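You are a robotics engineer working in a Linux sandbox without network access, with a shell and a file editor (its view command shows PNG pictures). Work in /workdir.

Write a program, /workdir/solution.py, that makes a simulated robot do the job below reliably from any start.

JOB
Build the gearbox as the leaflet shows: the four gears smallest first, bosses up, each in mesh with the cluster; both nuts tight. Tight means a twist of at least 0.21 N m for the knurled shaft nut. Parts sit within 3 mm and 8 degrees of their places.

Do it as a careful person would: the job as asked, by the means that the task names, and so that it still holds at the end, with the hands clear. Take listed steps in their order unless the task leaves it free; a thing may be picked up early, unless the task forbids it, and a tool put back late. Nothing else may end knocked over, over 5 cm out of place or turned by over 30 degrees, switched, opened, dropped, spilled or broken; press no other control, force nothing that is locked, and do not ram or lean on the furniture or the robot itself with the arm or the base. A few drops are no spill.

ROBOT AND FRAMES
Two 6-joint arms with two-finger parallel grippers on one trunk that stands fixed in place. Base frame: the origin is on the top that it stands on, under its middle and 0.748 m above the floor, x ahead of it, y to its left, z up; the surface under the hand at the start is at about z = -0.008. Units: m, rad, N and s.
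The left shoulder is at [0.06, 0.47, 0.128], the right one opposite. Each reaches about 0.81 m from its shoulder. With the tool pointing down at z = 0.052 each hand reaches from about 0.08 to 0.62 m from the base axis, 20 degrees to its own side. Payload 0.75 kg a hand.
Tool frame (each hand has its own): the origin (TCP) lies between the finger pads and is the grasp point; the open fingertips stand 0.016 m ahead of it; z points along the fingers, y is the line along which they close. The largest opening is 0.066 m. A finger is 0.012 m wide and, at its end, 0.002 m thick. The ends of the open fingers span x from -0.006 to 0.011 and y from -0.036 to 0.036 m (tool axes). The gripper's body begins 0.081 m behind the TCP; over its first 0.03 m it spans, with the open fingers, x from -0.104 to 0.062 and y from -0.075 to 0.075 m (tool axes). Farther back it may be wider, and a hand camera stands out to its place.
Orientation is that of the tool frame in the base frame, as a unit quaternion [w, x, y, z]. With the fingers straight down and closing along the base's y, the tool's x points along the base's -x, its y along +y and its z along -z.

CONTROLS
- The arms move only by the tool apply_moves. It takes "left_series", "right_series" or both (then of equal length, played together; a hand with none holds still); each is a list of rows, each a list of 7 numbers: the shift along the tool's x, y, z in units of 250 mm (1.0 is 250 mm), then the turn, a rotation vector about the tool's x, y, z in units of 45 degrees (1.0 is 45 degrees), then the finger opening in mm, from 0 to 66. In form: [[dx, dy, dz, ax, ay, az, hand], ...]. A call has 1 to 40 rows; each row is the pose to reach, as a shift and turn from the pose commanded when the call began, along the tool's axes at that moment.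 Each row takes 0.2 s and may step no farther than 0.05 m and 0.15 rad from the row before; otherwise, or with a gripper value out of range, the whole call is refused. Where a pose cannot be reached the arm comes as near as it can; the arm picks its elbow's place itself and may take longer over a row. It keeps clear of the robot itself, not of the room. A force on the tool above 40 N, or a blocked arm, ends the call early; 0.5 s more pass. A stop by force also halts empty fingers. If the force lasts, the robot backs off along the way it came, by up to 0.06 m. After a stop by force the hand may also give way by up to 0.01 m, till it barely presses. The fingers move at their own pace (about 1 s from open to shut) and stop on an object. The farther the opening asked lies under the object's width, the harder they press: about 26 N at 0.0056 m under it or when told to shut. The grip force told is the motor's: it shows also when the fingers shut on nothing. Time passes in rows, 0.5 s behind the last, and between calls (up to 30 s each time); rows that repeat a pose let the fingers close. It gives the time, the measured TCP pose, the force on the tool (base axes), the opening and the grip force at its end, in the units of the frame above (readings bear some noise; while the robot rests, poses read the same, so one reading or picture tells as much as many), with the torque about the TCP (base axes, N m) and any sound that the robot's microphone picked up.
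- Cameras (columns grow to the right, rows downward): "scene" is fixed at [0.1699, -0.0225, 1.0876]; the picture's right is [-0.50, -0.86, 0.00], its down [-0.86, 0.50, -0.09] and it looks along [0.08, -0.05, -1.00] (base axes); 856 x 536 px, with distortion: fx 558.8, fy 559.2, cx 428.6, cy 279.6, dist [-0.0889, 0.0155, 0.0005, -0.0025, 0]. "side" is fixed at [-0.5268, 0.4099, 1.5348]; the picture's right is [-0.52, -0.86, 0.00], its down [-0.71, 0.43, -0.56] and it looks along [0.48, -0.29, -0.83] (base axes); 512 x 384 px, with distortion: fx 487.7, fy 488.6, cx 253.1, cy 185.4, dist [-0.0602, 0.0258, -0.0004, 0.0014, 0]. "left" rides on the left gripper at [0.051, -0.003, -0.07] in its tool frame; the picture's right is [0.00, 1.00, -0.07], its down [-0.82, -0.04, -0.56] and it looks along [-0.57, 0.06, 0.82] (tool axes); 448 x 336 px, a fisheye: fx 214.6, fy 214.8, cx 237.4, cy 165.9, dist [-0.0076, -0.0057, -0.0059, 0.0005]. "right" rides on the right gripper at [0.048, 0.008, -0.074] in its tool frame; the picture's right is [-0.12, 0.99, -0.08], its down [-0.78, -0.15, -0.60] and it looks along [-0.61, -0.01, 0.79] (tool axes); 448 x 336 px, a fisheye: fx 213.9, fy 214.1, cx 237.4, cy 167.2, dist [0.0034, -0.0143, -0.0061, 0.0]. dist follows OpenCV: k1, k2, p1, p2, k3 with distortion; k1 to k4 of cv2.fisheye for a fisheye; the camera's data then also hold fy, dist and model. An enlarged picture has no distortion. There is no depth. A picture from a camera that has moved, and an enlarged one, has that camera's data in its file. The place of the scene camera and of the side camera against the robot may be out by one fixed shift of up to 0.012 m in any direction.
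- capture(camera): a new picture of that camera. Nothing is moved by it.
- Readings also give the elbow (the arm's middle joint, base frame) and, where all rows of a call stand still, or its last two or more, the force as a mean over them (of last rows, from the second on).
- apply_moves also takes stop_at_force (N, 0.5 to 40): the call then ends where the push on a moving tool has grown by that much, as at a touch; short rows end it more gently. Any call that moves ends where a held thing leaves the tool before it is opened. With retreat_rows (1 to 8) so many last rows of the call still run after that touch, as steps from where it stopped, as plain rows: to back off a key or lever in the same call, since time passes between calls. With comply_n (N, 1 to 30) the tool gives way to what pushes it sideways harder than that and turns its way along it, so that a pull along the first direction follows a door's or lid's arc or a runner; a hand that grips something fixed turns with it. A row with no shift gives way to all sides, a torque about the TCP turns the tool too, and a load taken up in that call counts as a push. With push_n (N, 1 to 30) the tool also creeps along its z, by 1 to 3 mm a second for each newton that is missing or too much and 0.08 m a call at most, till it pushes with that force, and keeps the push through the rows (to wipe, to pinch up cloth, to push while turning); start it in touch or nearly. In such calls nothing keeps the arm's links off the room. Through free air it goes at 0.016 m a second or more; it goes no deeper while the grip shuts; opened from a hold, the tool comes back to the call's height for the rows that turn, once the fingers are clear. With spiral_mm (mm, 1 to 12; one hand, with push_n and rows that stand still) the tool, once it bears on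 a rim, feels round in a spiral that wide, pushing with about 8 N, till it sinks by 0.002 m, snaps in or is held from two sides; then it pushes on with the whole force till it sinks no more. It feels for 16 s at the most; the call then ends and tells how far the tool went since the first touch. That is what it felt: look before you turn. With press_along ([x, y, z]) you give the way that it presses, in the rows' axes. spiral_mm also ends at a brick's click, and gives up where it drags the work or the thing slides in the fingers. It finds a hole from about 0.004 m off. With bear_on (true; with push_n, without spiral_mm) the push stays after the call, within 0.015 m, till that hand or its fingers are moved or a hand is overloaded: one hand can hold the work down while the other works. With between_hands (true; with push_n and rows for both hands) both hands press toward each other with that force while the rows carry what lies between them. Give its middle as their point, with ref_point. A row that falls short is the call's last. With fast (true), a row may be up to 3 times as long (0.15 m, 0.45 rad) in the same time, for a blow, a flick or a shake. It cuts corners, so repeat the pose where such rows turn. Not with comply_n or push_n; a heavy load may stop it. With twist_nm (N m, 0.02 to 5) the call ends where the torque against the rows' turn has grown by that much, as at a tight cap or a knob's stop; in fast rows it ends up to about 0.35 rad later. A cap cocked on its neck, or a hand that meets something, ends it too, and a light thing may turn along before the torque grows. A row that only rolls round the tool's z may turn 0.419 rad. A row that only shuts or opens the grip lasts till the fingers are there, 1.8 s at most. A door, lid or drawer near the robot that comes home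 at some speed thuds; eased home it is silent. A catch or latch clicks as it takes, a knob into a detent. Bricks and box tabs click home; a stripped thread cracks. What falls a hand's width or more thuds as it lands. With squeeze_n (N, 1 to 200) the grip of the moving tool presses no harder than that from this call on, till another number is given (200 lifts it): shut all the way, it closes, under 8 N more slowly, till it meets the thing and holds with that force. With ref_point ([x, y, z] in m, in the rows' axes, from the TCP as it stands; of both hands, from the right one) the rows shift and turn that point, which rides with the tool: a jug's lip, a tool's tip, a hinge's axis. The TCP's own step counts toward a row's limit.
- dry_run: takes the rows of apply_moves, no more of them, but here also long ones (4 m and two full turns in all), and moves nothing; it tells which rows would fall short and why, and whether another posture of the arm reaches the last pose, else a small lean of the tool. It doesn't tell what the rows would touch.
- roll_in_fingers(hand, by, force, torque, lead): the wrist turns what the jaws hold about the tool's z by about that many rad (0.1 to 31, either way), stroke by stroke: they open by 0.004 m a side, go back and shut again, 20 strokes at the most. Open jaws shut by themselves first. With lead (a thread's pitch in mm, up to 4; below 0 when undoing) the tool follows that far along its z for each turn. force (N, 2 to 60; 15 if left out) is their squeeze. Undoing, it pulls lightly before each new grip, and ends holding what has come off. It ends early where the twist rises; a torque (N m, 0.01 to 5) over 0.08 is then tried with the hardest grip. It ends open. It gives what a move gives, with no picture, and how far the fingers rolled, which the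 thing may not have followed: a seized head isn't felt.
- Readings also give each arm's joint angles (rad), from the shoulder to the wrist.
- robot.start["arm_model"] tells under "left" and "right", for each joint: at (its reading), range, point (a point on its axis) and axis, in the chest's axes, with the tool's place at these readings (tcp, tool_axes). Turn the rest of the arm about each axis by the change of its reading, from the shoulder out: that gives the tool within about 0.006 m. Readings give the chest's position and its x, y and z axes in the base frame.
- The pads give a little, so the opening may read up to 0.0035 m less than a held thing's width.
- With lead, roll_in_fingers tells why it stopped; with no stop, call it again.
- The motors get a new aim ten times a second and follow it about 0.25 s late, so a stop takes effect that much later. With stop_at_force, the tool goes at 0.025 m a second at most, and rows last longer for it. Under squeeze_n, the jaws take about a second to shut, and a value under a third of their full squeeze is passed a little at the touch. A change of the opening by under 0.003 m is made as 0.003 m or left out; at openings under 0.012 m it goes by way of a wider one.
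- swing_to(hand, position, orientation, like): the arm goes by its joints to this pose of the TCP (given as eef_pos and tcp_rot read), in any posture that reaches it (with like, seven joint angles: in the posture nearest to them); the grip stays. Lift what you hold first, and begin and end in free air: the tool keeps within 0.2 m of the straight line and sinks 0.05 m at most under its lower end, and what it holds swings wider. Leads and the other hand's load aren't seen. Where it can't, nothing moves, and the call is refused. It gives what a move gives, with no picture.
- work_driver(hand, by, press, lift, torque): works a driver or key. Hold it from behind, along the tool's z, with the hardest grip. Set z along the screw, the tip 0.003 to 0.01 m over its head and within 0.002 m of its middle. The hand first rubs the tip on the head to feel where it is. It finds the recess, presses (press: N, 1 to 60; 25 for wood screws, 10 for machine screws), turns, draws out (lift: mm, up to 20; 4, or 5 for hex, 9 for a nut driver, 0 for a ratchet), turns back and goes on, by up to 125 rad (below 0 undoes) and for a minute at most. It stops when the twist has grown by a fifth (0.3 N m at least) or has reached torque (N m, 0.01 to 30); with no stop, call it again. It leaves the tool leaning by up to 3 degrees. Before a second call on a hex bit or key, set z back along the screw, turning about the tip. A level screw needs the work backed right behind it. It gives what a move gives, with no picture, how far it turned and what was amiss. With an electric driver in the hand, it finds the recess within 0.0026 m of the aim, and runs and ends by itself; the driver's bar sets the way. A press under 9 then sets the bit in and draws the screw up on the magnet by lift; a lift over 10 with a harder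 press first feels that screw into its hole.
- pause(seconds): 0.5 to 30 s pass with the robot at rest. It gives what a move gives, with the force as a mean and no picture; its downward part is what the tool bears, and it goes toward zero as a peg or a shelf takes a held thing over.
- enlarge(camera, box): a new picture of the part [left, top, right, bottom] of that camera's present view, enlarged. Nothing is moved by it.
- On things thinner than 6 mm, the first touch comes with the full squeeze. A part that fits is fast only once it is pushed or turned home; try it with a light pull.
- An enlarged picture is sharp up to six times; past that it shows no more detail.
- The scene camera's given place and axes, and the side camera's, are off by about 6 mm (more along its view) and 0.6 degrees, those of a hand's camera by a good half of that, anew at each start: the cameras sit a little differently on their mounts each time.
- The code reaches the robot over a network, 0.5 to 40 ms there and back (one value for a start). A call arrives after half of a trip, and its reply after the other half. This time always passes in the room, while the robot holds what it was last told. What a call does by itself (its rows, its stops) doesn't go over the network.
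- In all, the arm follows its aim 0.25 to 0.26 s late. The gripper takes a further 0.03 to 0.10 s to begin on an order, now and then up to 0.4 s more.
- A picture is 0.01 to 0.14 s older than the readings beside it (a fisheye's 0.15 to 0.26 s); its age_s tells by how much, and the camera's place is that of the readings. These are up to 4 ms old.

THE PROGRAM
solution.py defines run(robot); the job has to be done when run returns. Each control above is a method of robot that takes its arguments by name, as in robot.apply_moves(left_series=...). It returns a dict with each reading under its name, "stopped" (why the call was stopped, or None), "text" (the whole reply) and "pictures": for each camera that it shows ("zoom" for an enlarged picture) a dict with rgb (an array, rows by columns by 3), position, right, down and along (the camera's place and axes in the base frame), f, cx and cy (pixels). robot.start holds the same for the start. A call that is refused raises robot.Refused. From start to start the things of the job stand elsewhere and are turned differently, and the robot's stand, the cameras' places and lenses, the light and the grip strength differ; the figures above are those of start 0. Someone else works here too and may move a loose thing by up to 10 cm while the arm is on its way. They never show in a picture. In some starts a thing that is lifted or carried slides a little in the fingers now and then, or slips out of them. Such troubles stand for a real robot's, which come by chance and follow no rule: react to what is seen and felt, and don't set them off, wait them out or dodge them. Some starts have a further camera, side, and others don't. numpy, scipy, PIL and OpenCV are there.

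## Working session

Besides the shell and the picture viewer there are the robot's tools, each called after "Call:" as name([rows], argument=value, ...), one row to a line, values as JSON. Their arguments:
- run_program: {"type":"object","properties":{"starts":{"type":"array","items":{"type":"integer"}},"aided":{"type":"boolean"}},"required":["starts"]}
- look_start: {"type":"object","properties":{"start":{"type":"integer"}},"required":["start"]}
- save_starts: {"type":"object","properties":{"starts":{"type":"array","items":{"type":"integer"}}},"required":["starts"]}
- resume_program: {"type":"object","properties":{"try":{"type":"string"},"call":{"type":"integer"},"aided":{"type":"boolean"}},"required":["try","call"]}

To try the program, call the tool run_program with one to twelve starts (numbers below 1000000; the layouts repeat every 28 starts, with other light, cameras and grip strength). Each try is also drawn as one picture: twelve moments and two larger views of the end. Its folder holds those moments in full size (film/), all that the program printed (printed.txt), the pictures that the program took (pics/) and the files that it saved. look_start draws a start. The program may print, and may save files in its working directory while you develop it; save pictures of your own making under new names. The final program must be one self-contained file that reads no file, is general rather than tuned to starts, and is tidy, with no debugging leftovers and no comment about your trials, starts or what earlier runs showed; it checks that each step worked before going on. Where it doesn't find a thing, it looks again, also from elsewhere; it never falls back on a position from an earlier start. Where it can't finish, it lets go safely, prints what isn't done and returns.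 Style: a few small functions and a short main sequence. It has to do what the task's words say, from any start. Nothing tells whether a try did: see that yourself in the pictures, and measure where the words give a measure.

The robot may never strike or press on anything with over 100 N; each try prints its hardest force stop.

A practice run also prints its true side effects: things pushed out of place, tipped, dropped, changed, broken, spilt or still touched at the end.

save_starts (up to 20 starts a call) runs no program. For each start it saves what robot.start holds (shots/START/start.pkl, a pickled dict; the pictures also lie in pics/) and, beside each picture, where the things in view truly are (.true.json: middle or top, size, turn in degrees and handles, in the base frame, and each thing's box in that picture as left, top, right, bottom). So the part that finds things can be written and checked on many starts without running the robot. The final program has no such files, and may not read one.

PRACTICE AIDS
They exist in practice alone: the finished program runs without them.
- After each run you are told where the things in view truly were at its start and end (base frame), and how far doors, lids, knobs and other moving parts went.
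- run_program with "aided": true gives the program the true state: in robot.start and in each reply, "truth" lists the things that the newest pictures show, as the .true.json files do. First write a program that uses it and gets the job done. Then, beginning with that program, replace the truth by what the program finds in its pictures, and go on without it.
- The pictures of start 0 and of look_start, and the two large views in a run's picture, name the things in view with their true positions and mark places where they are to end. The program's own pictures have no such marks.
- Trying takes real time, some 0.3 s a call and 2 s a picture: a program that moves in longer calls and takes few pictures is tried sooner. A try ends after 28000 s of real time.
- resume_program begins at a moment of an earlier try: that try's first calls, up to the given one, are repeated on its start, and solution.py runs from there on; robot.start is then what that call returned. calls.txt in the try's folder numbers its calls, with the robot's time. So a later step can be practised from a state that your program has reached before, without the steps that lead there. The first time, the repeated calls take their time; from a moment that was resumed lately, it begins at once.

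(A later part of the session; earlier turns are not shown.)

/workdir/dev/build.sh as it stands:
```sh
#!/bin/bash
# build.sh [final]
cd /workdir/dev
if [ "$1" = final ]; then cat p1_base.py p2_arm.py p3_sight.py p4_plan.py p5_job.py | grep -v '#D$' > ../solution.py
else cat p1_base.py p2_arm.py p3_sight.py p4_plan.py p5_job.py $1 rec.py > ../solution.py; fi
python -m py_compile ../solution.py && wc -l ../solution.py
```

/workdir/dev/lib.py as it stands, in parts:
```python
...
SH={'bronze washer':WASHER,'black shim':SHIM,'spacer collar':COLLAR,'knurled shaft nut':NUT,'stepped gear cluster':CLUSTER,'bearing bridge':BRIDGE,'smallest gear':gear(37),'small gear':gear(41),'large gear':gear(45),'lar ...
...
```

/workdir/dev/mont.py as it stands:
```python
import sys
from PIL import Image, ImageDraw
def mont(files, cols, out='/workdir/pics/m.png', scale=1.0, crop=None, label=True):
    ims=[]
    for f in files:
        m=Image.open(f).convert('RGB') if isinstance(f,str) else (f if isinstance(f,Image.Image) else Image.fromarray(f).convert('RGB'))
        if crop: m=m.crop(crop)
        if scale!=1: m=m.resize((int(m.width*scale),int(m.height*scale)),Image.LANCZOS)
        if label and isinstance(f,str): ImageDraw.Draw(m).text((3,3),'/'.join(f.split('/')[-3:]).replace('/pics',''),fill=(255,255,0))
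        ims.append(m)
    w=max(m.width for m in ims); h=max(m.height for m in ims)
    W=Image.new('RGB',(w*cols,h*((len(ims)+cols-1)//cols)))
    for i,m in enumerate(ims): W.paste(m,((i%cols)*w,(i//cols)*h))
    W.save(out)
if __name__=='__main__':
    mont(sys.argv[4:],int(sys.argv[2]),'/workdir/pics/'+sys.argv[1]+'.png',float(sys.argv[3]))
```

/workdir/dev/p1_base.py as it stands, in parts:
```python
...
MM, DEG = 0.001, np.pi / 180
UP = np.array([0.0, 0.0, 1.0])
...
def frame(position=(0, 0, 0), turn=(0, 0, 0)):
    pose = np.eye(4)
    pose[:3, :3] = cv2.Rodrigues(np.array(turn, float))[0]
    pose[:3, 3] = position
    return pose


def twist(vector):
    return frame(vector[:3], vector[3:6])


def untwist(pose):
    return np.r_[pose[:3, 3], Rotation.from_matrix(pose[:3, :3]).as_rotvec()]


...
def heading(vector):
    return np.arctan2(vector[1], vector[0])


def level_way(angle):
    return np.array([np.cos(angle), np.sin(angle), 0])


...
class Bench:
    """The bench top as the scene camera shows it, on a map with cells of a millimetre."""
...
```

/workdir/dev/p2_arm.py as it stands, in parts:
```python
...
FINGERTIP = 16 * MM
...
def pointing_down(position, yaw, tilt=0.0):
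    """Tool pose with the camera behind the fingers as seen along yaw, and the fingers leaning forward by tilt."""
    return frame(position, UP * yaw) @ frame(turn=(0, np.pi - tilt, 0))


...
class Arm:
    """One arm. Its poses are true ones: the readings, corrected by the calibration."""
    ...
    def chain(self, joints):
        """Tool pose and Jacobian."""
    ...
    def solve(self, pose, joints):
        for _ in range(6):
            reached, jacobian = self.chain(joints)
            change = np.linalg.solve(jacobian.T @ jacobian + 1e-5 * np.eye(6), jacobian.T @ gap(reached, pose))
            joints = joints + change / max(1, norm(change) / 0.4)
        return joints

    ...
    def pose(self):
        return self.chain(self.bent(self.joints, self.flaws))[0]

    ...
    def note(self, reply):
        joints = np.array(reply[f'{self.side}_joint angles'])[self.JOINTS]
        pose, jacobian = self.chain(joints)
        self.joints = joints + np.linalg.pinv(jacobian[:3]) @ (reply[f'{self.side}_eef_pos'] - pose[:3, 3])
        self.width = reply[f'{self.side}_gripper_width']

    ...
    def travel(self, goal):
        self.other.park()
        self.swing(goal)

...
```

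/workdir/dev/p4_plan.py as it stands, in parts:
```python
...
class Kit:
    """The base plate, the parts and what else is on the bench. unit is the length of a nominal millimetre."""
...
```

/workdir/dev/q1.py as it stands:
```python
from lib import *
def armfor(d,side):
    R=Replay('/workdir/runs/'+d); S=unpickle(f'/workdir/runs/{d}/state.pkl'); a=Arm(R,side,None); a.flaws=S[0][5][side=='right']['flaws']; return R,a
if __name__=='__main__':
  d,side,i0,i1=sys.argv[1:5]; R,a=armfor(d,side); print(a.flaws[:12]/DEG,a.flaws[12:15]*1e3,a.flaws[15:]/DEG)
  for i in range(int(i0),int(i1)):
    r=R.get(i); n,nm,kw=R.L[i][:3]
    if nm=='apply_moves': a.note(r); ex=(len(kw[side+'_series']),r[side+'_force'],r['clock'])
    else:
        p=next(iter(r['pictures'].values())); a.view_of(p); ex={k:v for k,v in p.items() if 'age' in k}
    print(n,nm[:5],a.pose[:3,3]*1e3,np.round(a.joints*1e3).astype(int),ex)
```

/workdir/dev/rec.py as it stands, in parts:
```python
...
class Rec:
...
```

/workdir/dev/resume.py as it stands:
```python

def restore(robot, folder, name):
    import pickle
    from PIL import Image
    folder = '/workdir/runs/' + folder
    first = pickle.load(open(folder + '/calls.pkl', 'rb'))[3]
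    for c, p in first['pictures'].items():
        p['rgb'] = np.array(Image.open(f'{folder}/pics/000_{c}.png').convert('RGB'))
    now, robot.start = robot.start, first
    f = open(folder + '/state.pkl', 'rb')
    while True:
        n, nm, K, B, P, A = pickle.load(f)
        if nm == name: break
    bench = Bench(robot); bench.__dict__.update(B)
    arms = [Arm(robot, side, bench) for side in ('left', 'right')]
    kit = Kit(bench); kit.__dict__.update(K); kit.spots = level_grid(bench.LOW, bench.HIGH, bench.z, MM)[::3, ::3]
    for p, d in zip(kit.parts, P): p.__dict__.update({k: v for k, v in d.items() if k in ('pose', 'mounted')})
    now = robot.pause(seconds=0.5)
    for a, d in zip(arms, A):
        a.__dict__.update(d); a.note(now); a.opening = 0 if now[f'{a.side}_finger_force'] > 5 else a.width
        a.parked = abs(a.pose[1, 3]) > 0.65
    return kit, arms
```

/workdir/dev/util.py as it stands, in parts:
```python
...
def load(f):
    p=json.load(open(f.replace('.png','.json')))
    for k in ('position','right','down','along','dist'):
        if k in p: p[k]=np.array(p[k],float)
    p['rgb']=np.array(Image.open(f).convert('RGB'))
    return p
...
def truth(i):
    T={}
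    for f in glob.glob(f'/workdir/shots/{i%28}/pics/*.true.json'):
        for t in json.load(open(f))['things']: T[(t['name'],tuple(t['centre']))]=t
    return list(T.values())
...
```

```bash
cd /workdir/dev && grep -m2 'meet the' ../runs/018_start64/log.txt; grep -m1 'joint 5' ../runs/018_start63/log.txt; python q1.py 018_start64 left 292 297; python - <<'E'
from q1 import *
R,a=armfor('018_start64','left'); print(a.limits, a.points)
for i in range(28):
    T=[t for t in truth(i) if t['name'] in SH]
    r=sorted((round(min(np.hypot(t['centre'][0]-.06,abs(t['centre'][1])-.47),9)*1e3),t['name'][-9:],t['centre'][:2]) for t in T)[0]
    if r[0]<215: print(i,r)
E
python mont.py a 3 1.0 ../runs/018_start64/film/09* ../runs/018_start64/pics/000_side.png ../runs/018_start64/ov/0179* 2>&1 | tail -1
```

```text
[292]    .. apply_moves {'left hand out of reach, approached as far as the arm can': "row 19 (row 19: the arm would meet the robot's body; short by 0.023 m and 0.0 rad)"}
[295]    .. apply_moves {'left hand out of reach, approached as far as the arm can': "row 4 (row 4: the arm would meet the robot's body; short by 0.011 m and 0.0 rad)"}
[135]    .. apply_moves {'left hand out of reach, approached as far as the arm can': 'row 32 (row 32: joint 5 at its end (1 is at the shoulder); short by 0.014 m and 0.105 rad)'}
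[-1.99  0.12 -0.17  4.31  1.88  4.47  0.    0.48 -0.16 -0.04  0.34  0.  ] [2.2  1.58 1.52] [ 0.09  0.04 -0.23]
292 apply [165.25 359.57 107.09] [  440  -527  2522   238  1307 -2323] (21, [1.2, 0.5, 7.1], 545.5)
293 enlar [165.15 359.45 107.29] [  442  -526  2520   238  1308 -2321] {'age_s': 0.224}
294 apply [164.93 358.71 106.69] [  445  -526  2522   239  1304 -2320] (2, [2.7, 1.8, 8.5], 547.3)
295 apply [165.52 359.58  82.27] [  445  -472  2578   244  1201 -2356] (9, [1.9, 0.3, 8.6], 548.6)
296 apply [165.53 359.41  81.05] [  447  -468  2580   244  1196 -2356] (4, [2.6, 0.2, 7.1], 549.4)
[[-3.05  3.05]
 [-1.82  1.22]
 [ 0.03  3.11]
 [-3.05  3.05]
 [-1.83  2.2 ]
 [-3.05  3.05]] [[0.06 0.47 0.08]
 [0.06 0.47 0.13]
 [0.14 0.37 0.41]
 [0.26 0.22 0.45]
 [0.32 0.15 0.47]
 [0.32 0.15 0.36]]
1 (156, 'mall gear', [0.155, -0.346])
3 (177, 'gest gear', [0.165, 0.328])
4 (164, 'arge gear', [0.216, -0.418])
5 (210, 'shaft nut', [0.19, -0.305])
6 (150, 'er collar', [0.158, -0.356])
7 (127, 'shaft nut', [0.173, -0.413])
8 (153, 'ng bridge', [0.17, 0.363])
9 (168, 'ze washer', [0.164, 0.338])
10 (202, 'arge gear', [0.082, -0.269])
11 (210, 'er collar', [0.239, -0.361])
12 (148, 'lest gear', [0.074, -0.323])
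13 (184, 'arge gear', [0.207, -0.36])
14 (162, 'lest gear', [0.161, -0.343])
15 (209, 'arge gear', [0.249, -0.381])
16 (203, 'lest gear', [0.212, -0.336])
19 (121, 'shaft nut', [0.181, -0.478])
21 (125, 'shaft nut', [0.182, -0.441])
22 (168, 'ze washer', [0.174, 0.346])
23 (163, 'gest gear', [0.098, -0.312])
24 (134, 'shaft nut', [0.158, -0.378])
26 (157, 'lest gear', [0.195, -0.389])
27 (169, 'shaft nut', [0.224, -0.429])
```

```bash
cd /workdir/dev && cat > exp5.py <<'E'


def run(robot):
    import pickle
    robot = Rec(robot); bench = Bench(robot)
    arms = left, right = Arm(robot, 'left', bench), Arm(robot, 'right', bench)
    left.other, right.other = right, left
    out = {}
    for arm, bearing in ((left, -45), (right, 0), (right, 85)):
        arm.travel(pointing_down(arm.shoulder + level_way(bearing * DEG) * 0.25 + UP * 0.07, bearing * DEG))
        here = arm.chain(arm.joints)[0]
        for r, roll, tilt in product((100, 120, 140, 160, 190, 220), (0, 45, 90, 135, -90), (-20, -10, 0, 10, 20, 30)):
            if bearing != -45 and tilt not in (-10, 0, 20): continue
            xy = (arm.shoulder + level_way(bearing * DEG) * r * MM)[:2]
            poses = [pointing_down([*xy, z * MM], (bearing + roll) * DEG, tilt * DEG) @ frame((0, 0, -FINGERTIP)) for z in (180, 120, 90, 60, 30, -10)]
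            rows = [[*(untwist(inv(here) @ p) / ([.25] * 3 + [np.pi / 4] * 3)).tolist(), 50.] for p in poses]
            try: reply = robot._r.dry_run(**{arm.side + '_series': rows})['text']
            except robot.Refused as e: reply = 'REFUSED ' + str(e)
            out[arm.side, bearing, r, roll, tilt] = reply
    pickle.dump(out, open('dry.pkl', 'wb'))
E
./build.sh exp5.py
```

```text
1408 ../solution.py
```

Call:
resume_program(try="018_start64", call=1)

```text
start 64: the program crashed; ended at 5 s after 0 calls; force stops 0; side effects: none; picture: runs/019_start64/film.png
truly, at the start (base frame, m): bronze washer middle [0.242, 0.262, 0.033], turned -90.0 degrees; spacer collar middle [0.383, -0.407, 0.003], turned 26.0 degrees; black shim middle [0.241, 0.214, 0.033], turned -90.0 degrees; stepped gear cluster middle [0.132, 0.035, 0.038], turned -115.0 degrees; smallest gear middle [0.244, -0.466, 0.005], turned 131.0 degrees; small gear middle [0.417, 0.212, 0.005], turned -88.0 degrees; large gear middle [0.366, -0.256, 0.005], turned -87.0 degrees; largest gear middle [0.248, -0.28, 0.005], turned -48.0 degrees; bearing bridge middle [0.17, 0.363, 0.002], turned 33.0 degrees; knurled shaft nut middle [0.098, -0.223, 0.003], turned 153.0 degrees; knurled shaft nut middle [0.132, -0.098, 0.003], turned -143.0 degrees; leaflet middle [0.57, -0.149, 0.125], turned -85.0 degrees; knurled tower cap middle [0.319, 0.344, 0.011], turned -34.0 degrees; throttle slide middle [0.368, 0.391, 0.034], turned -65.0 degrees; red choke plunger middle [0.368, 0.438, 0.03], turned -90.0 degrees; silver pilot jet middle [0.368, 0.486, 0.027], turned -90.0 degrees
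truly, at the end (base frame, m): bronze washer middle [0.242, 0.262, 0.033], turned -90.0 degrees; spacer collar middle [0.383, -0.407, 0.003], turned 26.0 degrees; black shim middle [0.241, 0.214, 0.033], turned -90.0 degrees; stepped gear cluster middle [0.132, 0.035, 0.038], turned -115.0 degrees; smallest gear middle [0.244, -0.466, 0.005], turned 131.0 degrees; small gear middle [0.417, 0.212, 0.005], turned -88.0 degrees; large gear middle [0.366, -0.256, 0.005], turned -87.0 degrees; largest gear middle [0.248, -0.28, 0.005], turned -48.0 degrees; bearing bridge middle [0.17, 0.363, 0.002], turned 33.0 degrees; knurled shaft nut middle [0.098, -0.223, 0.003], turned 153.0 degrees; knurled shaft nut middle [0.132, -0.098, 0.003], turned -143.0 degrees; leaflet middle [0.57, -0.149, 0.125], turned -85.0 degrees; orange air filter middle [0.222, 0.537, 0.019], turned -40.0 degrees; float chamber lid middle [0.315, 0.873, 0.004], turned -90.0 degrees; slide spring middle [0.274, 0.509, 0.009], turned -139.0 degrees; brass main jet middle [0.368, 0.534, 0.025], turned -90.0 degrees
Traceback (most recent call last):
  File "solution.py", line 1357, in run
    arms = left, right = Arm(robot, 'left', bench), Arm(robot, 'right', bench)
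                         ~~~^^^^^^^^^^^^^^^^^^^^^^
  File "solution.py", line 293, in __init__
    self.camera = View(start['pictures'][side])
                       ~~~~~~~~~~~~~~~~~^^^^^^
KeyError: 'left'
```

View /workdir/pics/a.png

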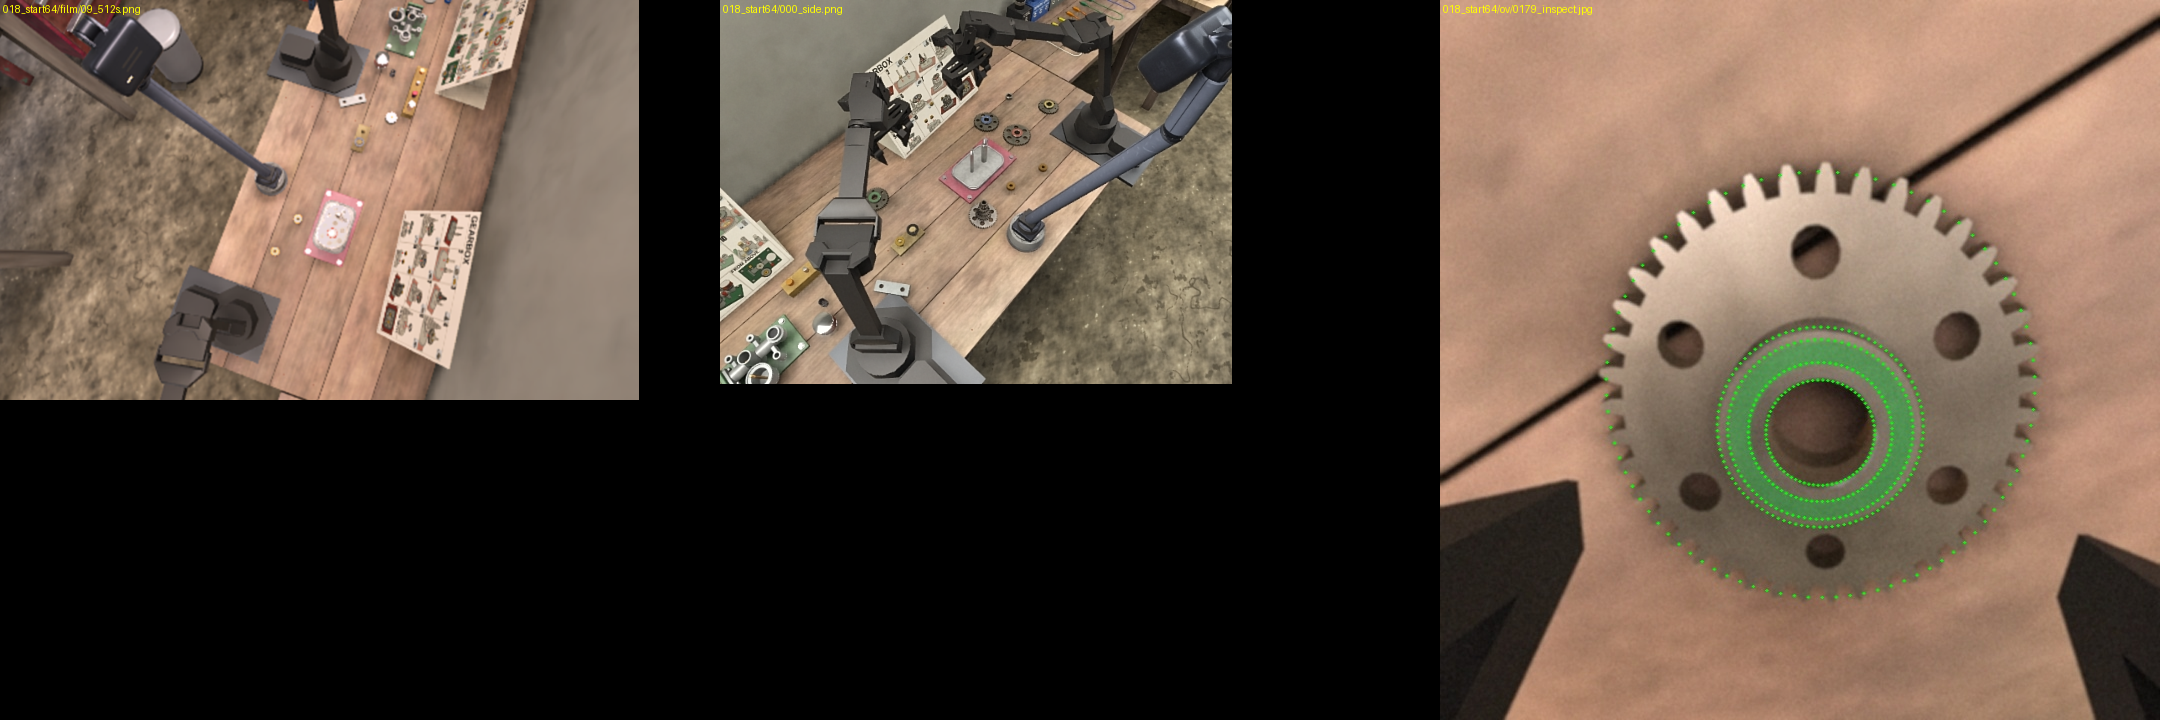

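```bash
cd /workdir/dev && sed -n '1,2p;60,63p' ../runs/018_start64/calls.txt | cut -c1-120; python - <<'E'
s=open('resume.py').read()
s=s.replace("    kit = Kit(bench);","    arms[0].other, arms[1].other = arms[::-1]\n    kit = Kit(bench);").replace("('pose', 'mounted')","('pose', 'tight')")
open('resume.py','w').write(s)
s=open('exp5.py').read()
s=s.replace("""    robot = Rec(robot); bench = Bench(robot)
    arms = left, right = Arm(robot, 'left', bench), Arm(robot, 'right', bench)
    left.other, right.other = right, left
""","""    robot = Rec(robot); kit, arms = restore(robot, '018_start64', 'bronze washer'); left, right = arms
""")
open('exp5.py','w').write(s)
E
./build.sh "resume.py exp5.py"
```

```text
1 5.2 s apply_moves
2 10.3 s apply_moves
60 154.0 s apply_moves
61 154.0 s enlarge
62 178.0 s apply_moves
63 178.9 s apply_moves
1429 ../solution.py
```

Call:
resume_program(try="018_start64", call=1)

```text
start 64: the program ran to its end; ended at 37 s after 366 calls; force stops 0; side effects: none; picture: runs/020_start64/film.png
truly, at the start (base frame, m): bronze washer middle [0.242, 0.262, 0.033], turned -90.0 degrees; spacer collar middle [0.383, -0.407, 0.003], turned 26.0 degrees; black shim middle [0.241, 0.214, 0.033], turned -90.0 degrees; stepped gear cluster middle [0.132, 0.035, 0.038], turned -115.0 degrees; smallest gear middle [0.244, -0.466, 0.005], turned 131.0 degrees; small gear middle [0.417, 0.212, 0.005], turned -88.0 degrees; large gear middle [0.366, -0.256, 0.005], turned -87.0 degrees; largest gear middle [0.248, -0.28, 0.005], turned -48.0 degrees; bearing bridge middle [0.17, 0.363, 0.002], turned 33.0 degrees; knurled shaft nut middle [0.098, -0.223, 0.003], turned 153.0 degrees; knurled shaft nut middle [0.132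, -0.098, 0.003], turned -143.0 degrees; leaflet middle [0.57, -0.149, 0.125], turned -85.0 degrees; knurled tower cap middle [0.319, 0.344, 0.011], turned -34.0 degrees; throttle slide middle [0.368, 0.391, 0.034], turned -65.0 degrees; red choke plunger middle [0.368, 0.438, 0.03], turned -90.0 degrees; silver pilot jet middle [0.368, 0.486, 0.027], turned -90.0 degrees
truly, at the end (base frame, m): bronze washer middle [0.242, 0.262, 0.033], turned -90.0 degrees; spacer collar middle [0.383, -0.407, 0.003], turned 26.0 degrees; black shim middle [0.241, 0.214, 0.033], turned -90.0 degrees; stepped gear cluster middle [0.132, 0.035, 0.038], turned -115.0 degrees; smallest gear middle [0.244, -0.466, 0.005], turned 131.0 degrees; small gear middle [0.417, 0.212, 0.005], turned -88.0 degrees; large gear middle [0.366, -0.256, 0.005], turned -87.0 degrees; largest gear middle [0.248, -0.28, 0.005], turned -48.0 degrees; bearing bridge middle [0.17, 0.363, 0.002], turned 33.0 degrees; knurled shaft nut middle [0.098, -0.223, 0.003], turned 153.0 degrees; knurled shaft nut middle [0.132, -0.098, 0.003], turned -143.0 degrees; orange air filter middle [0.222, 0.537, 0.019], turned -40.0 degrees; float chamber lid middle [0.315, 0.873, 0.004], turned -90.0 degrees; slide spring middle [0.274, 0.509, 0.009], turned -139.0 degrees; brass main jet middle [0.368, 0.534, 0.025], turned -90.0 degrees; blue fuel union middle [0.38, 0.896, 0.003], turned 120.0 degrees
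```

```bash
cd /workdir/dev && python - <<'E'
import pickle,re
D=pickle.load(open('../runs/020_start64/dry.pkl','rb'))
print(D['left',-45,220,0,0][:300]); print(D['left',-45,120,0,20][:700])
def code(t):
    m=re.findall(r'row (\d): ([a-z 0-9]*)',t)
    return '.. ' if not m else m[0][0]+('b' if 'meet' in m[0][1] else 'j' if 'joint' in m[0][1] else '?')+' '
for side,b in (('left',-45),('right',0),('right',85)):
    print(side,b,'rolls 0 45 90 135 -90')
    for r in (100,120,140,160,190,220):
        print(r,' | '.join(''.join(code(D[side,b,r,ro,t]) for t in (-20,-10,0,10,20,30) if (side,b,r,ro,t) in D) for ro in (0,45,90,135,-90)))
E
```

```text
every row is in reach
left hand would fall short: row 4, 5, 6 (row 4: the arm would meet the robot's body; short by 0.015 m and 0.0 rad; no clear posture reaches the last pose from here)
left -45 rolls 0 45 90 135 -90
100 4b 4b 4b 4b 4b 3b  | 4b 4b 4b 3b 2b 2b  | 3b 3b 4b 4b 3b 3b  | 3b 4b 4b 4b 4b 4b  | 3b 4b 4b 3b 3b 3b 
120 .. .. 5b 4b 4b 4b  | 4b 4b 4b 4b 3b 3b  | 4b 4b 4b 4b 4b 4b  | 4b 4b 4b 4b 4b 4b  | 4b 4b 4b 4b 4b 4b 
140 .. .. 6b 6b 5b 4b  | 4b 4b 4b 4b 4b 4b  | 4b 4b 4b 4b 4b 4b  | 4b 4b 5b 5b .. ..  | 4b 4b 4b 4b 4b 4b 
160 .. .. 6b 6b 6b 5b  | .. .. 5b 5b 5b 4b  | 5b 5b 5b 5b 5b 5b  | 5b 5b 6b .. .. ..  | 5b 5b 5b 5b 5b 5b 
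190 .. .. .. 6b 6b 5b  | .. .. .. .. 6b 5b  | .. .. .. .. .. ..  | 6b .. .. .. .. ..  | .. .. .. .. .. .. 
220 .. .. .. .. .. ..  | .. .. .. .. .. ..  | .. .. .. .. .. ..  | .. .. .. .. .. ..  | .. .. .. .. .. .. 
right 0 rolls 0 45 90 135 -90
100 4b 4b 4b  | 4b 4b 3b  | 4b 4b 3b  | 3b 4b 4b  | 3b 4b 4b 
120 6b 5b 4b  | 4b 4b 4b  | 4b 4b 4b  | 4b 4b 4b  | 4b 4b 4b 
140 .. 6b 5b  | 5b 4b 4b  | 4b 4b 4b  | 4b 4b 5b  | 4b 4b 4b 
160 .. .. 6b  | .. 6b 5b  | 5b 5b 5b  | 5b 6b ..  | 5b 5b 5b 
190 .. .. 6b  | .. .. 6b  | .. .. ..  | .. .. ..  | .. .. .. 
220 .. .. ..  | .. .. ..  | .. .. ..  | .. .. ..  | .. .. .. 
right 85 rolls 0 45 90 135 -90
100 4b 4b 3b  | 4b 4b 3b  | 4b 4b 3b  | 3b 4b 4b  | 3b 4b 3b 
120 6b 5b 4b  | 4b 4b 4b  | 4b 4b 4b  | 4b 4b 4b  | 4b 4b 4b 
140 .. 6b 5b  | 4b 4b 4b  | 4b 4b 4b  | 5b 5b 6b  | 4b 4b 4b 
160 .. .. 6b  | .. 5b 5b  | 5b 5b 6b  | 6b 6b ..  | 6b 5b 5b 
190 .. .. 6b  | .. .. 6b  | .. .. ..  | .. .. ..  | .. .. .. 
220 .. .. ..  | .. .. ..  | .. .. ..  | .. .. ..  | .. .. .. 
```

```bash
cd /workdir/dev && python - <<'E'
from q1 import *
R,a=armfor('018_start63','left')
for n,nm,kw,r,_ in R.L[114:140]:
    if nm=='apply_moves' and 'left_series' in kw:
        if n==135:
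            C=a.chain(a.joints)[0]; q=a.joints
            for i,row in enumerate(kw['left_series']):
                P=C@twist(np.array(row[:6])*([.25]*3+[np.pi/4]*3)); q=a.solve(P,q)
                if i%5==1: print('   ',i+1,q,P[:3,3])
        a.note(r); print(n,len(kw['left_series']),a.joints,a.pose[:3,3])
for i in range(28):
    for t in truth(i):
        c=np.array(t['centre'][:2]); s=np.array([.06,.47*np.sign(c[1])])
        if t['name'] in SH and norm(c-s)<(.2 if 'bridge' in t['name'] else .15): print(i,t['name'],round(norm(c-s)*1e3),round(heading(c-s)/DEG),{k:v for k,v in t.items() if 'turn' in k or 'yaw' in k})
E
```

```text
114 7 [ 1.25  0.33  1.29 -0.02  1.31 -0.02] [0.22 0.01 0.18]
117 35 [-1.36 -0.23  1.52 -0.01  1.83 -0.07] [0.12 0.74 0.32]
    2 [-1.36 -0.23  1.52 -0.01  1.83 -0.07] [0.12 0.75 0.32]
    7 [-1.1  -0.48  1.82  0.02  1.88 -0.25] [0.15 0.64 0.29]
    12 [-0.37 -0.46  1.89  0.12  1.85  0.11] [0.24 0.52 0.27]
    17 [ 0.32 -0.51  1.97  0.23  1.77  0.51] [0.22 0.37 0.26]
    22 [ 0.75 -0.31  1.92  0.31  1.7   0.47] [0.19 0.27 0.23]
    27 [0.99 0.2  1.43 0.33 1.81 0.29] [0.2  0.14 0.21]
    32 [1.14 0.88 0.42 0.31 2.3  0.13] [0.21 0.03 0.18]
    37 [ 1.18  0.47  1.08  0.16  1.59 -0.06] [0.22 0.01 0.18]
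135 40 [1.11 0.76 0.64 0.33 2.18 0.18] [0.22 0.04 0.19]
136 7 [1.16 0.34 1.57 0.24 1.46 0.05] [0.17 0.09 0.1 ]
138 2 [1.17 0.34 1.57 0.24 1.46 0.05] [0.17 0.09 0.1 ]
139 14 [ 1.21  0.3   1.9   0.2   0.33 -0.21] [ 0.22 -0.01  0.06]
7 knurled shaft nut 127 27 {'yaw': 166.0}
8 bearing bridge 153 -44 {'yaw': 33.0}
12 smallest gear 148 85 {'yaw': 81.0}
13 bearing bridge 71 0 {'yaw': -122.0}
19 knurled shaft nut 121 -4 {'yaw': -84.0}
21 bearing bridge 150 -8 {'yaw': 174.0}
21 knurled shaft nut 125 13 {'yaw': -65.0}
24 knurled shaft nut 134 43 {'yaw': -125.0}
```

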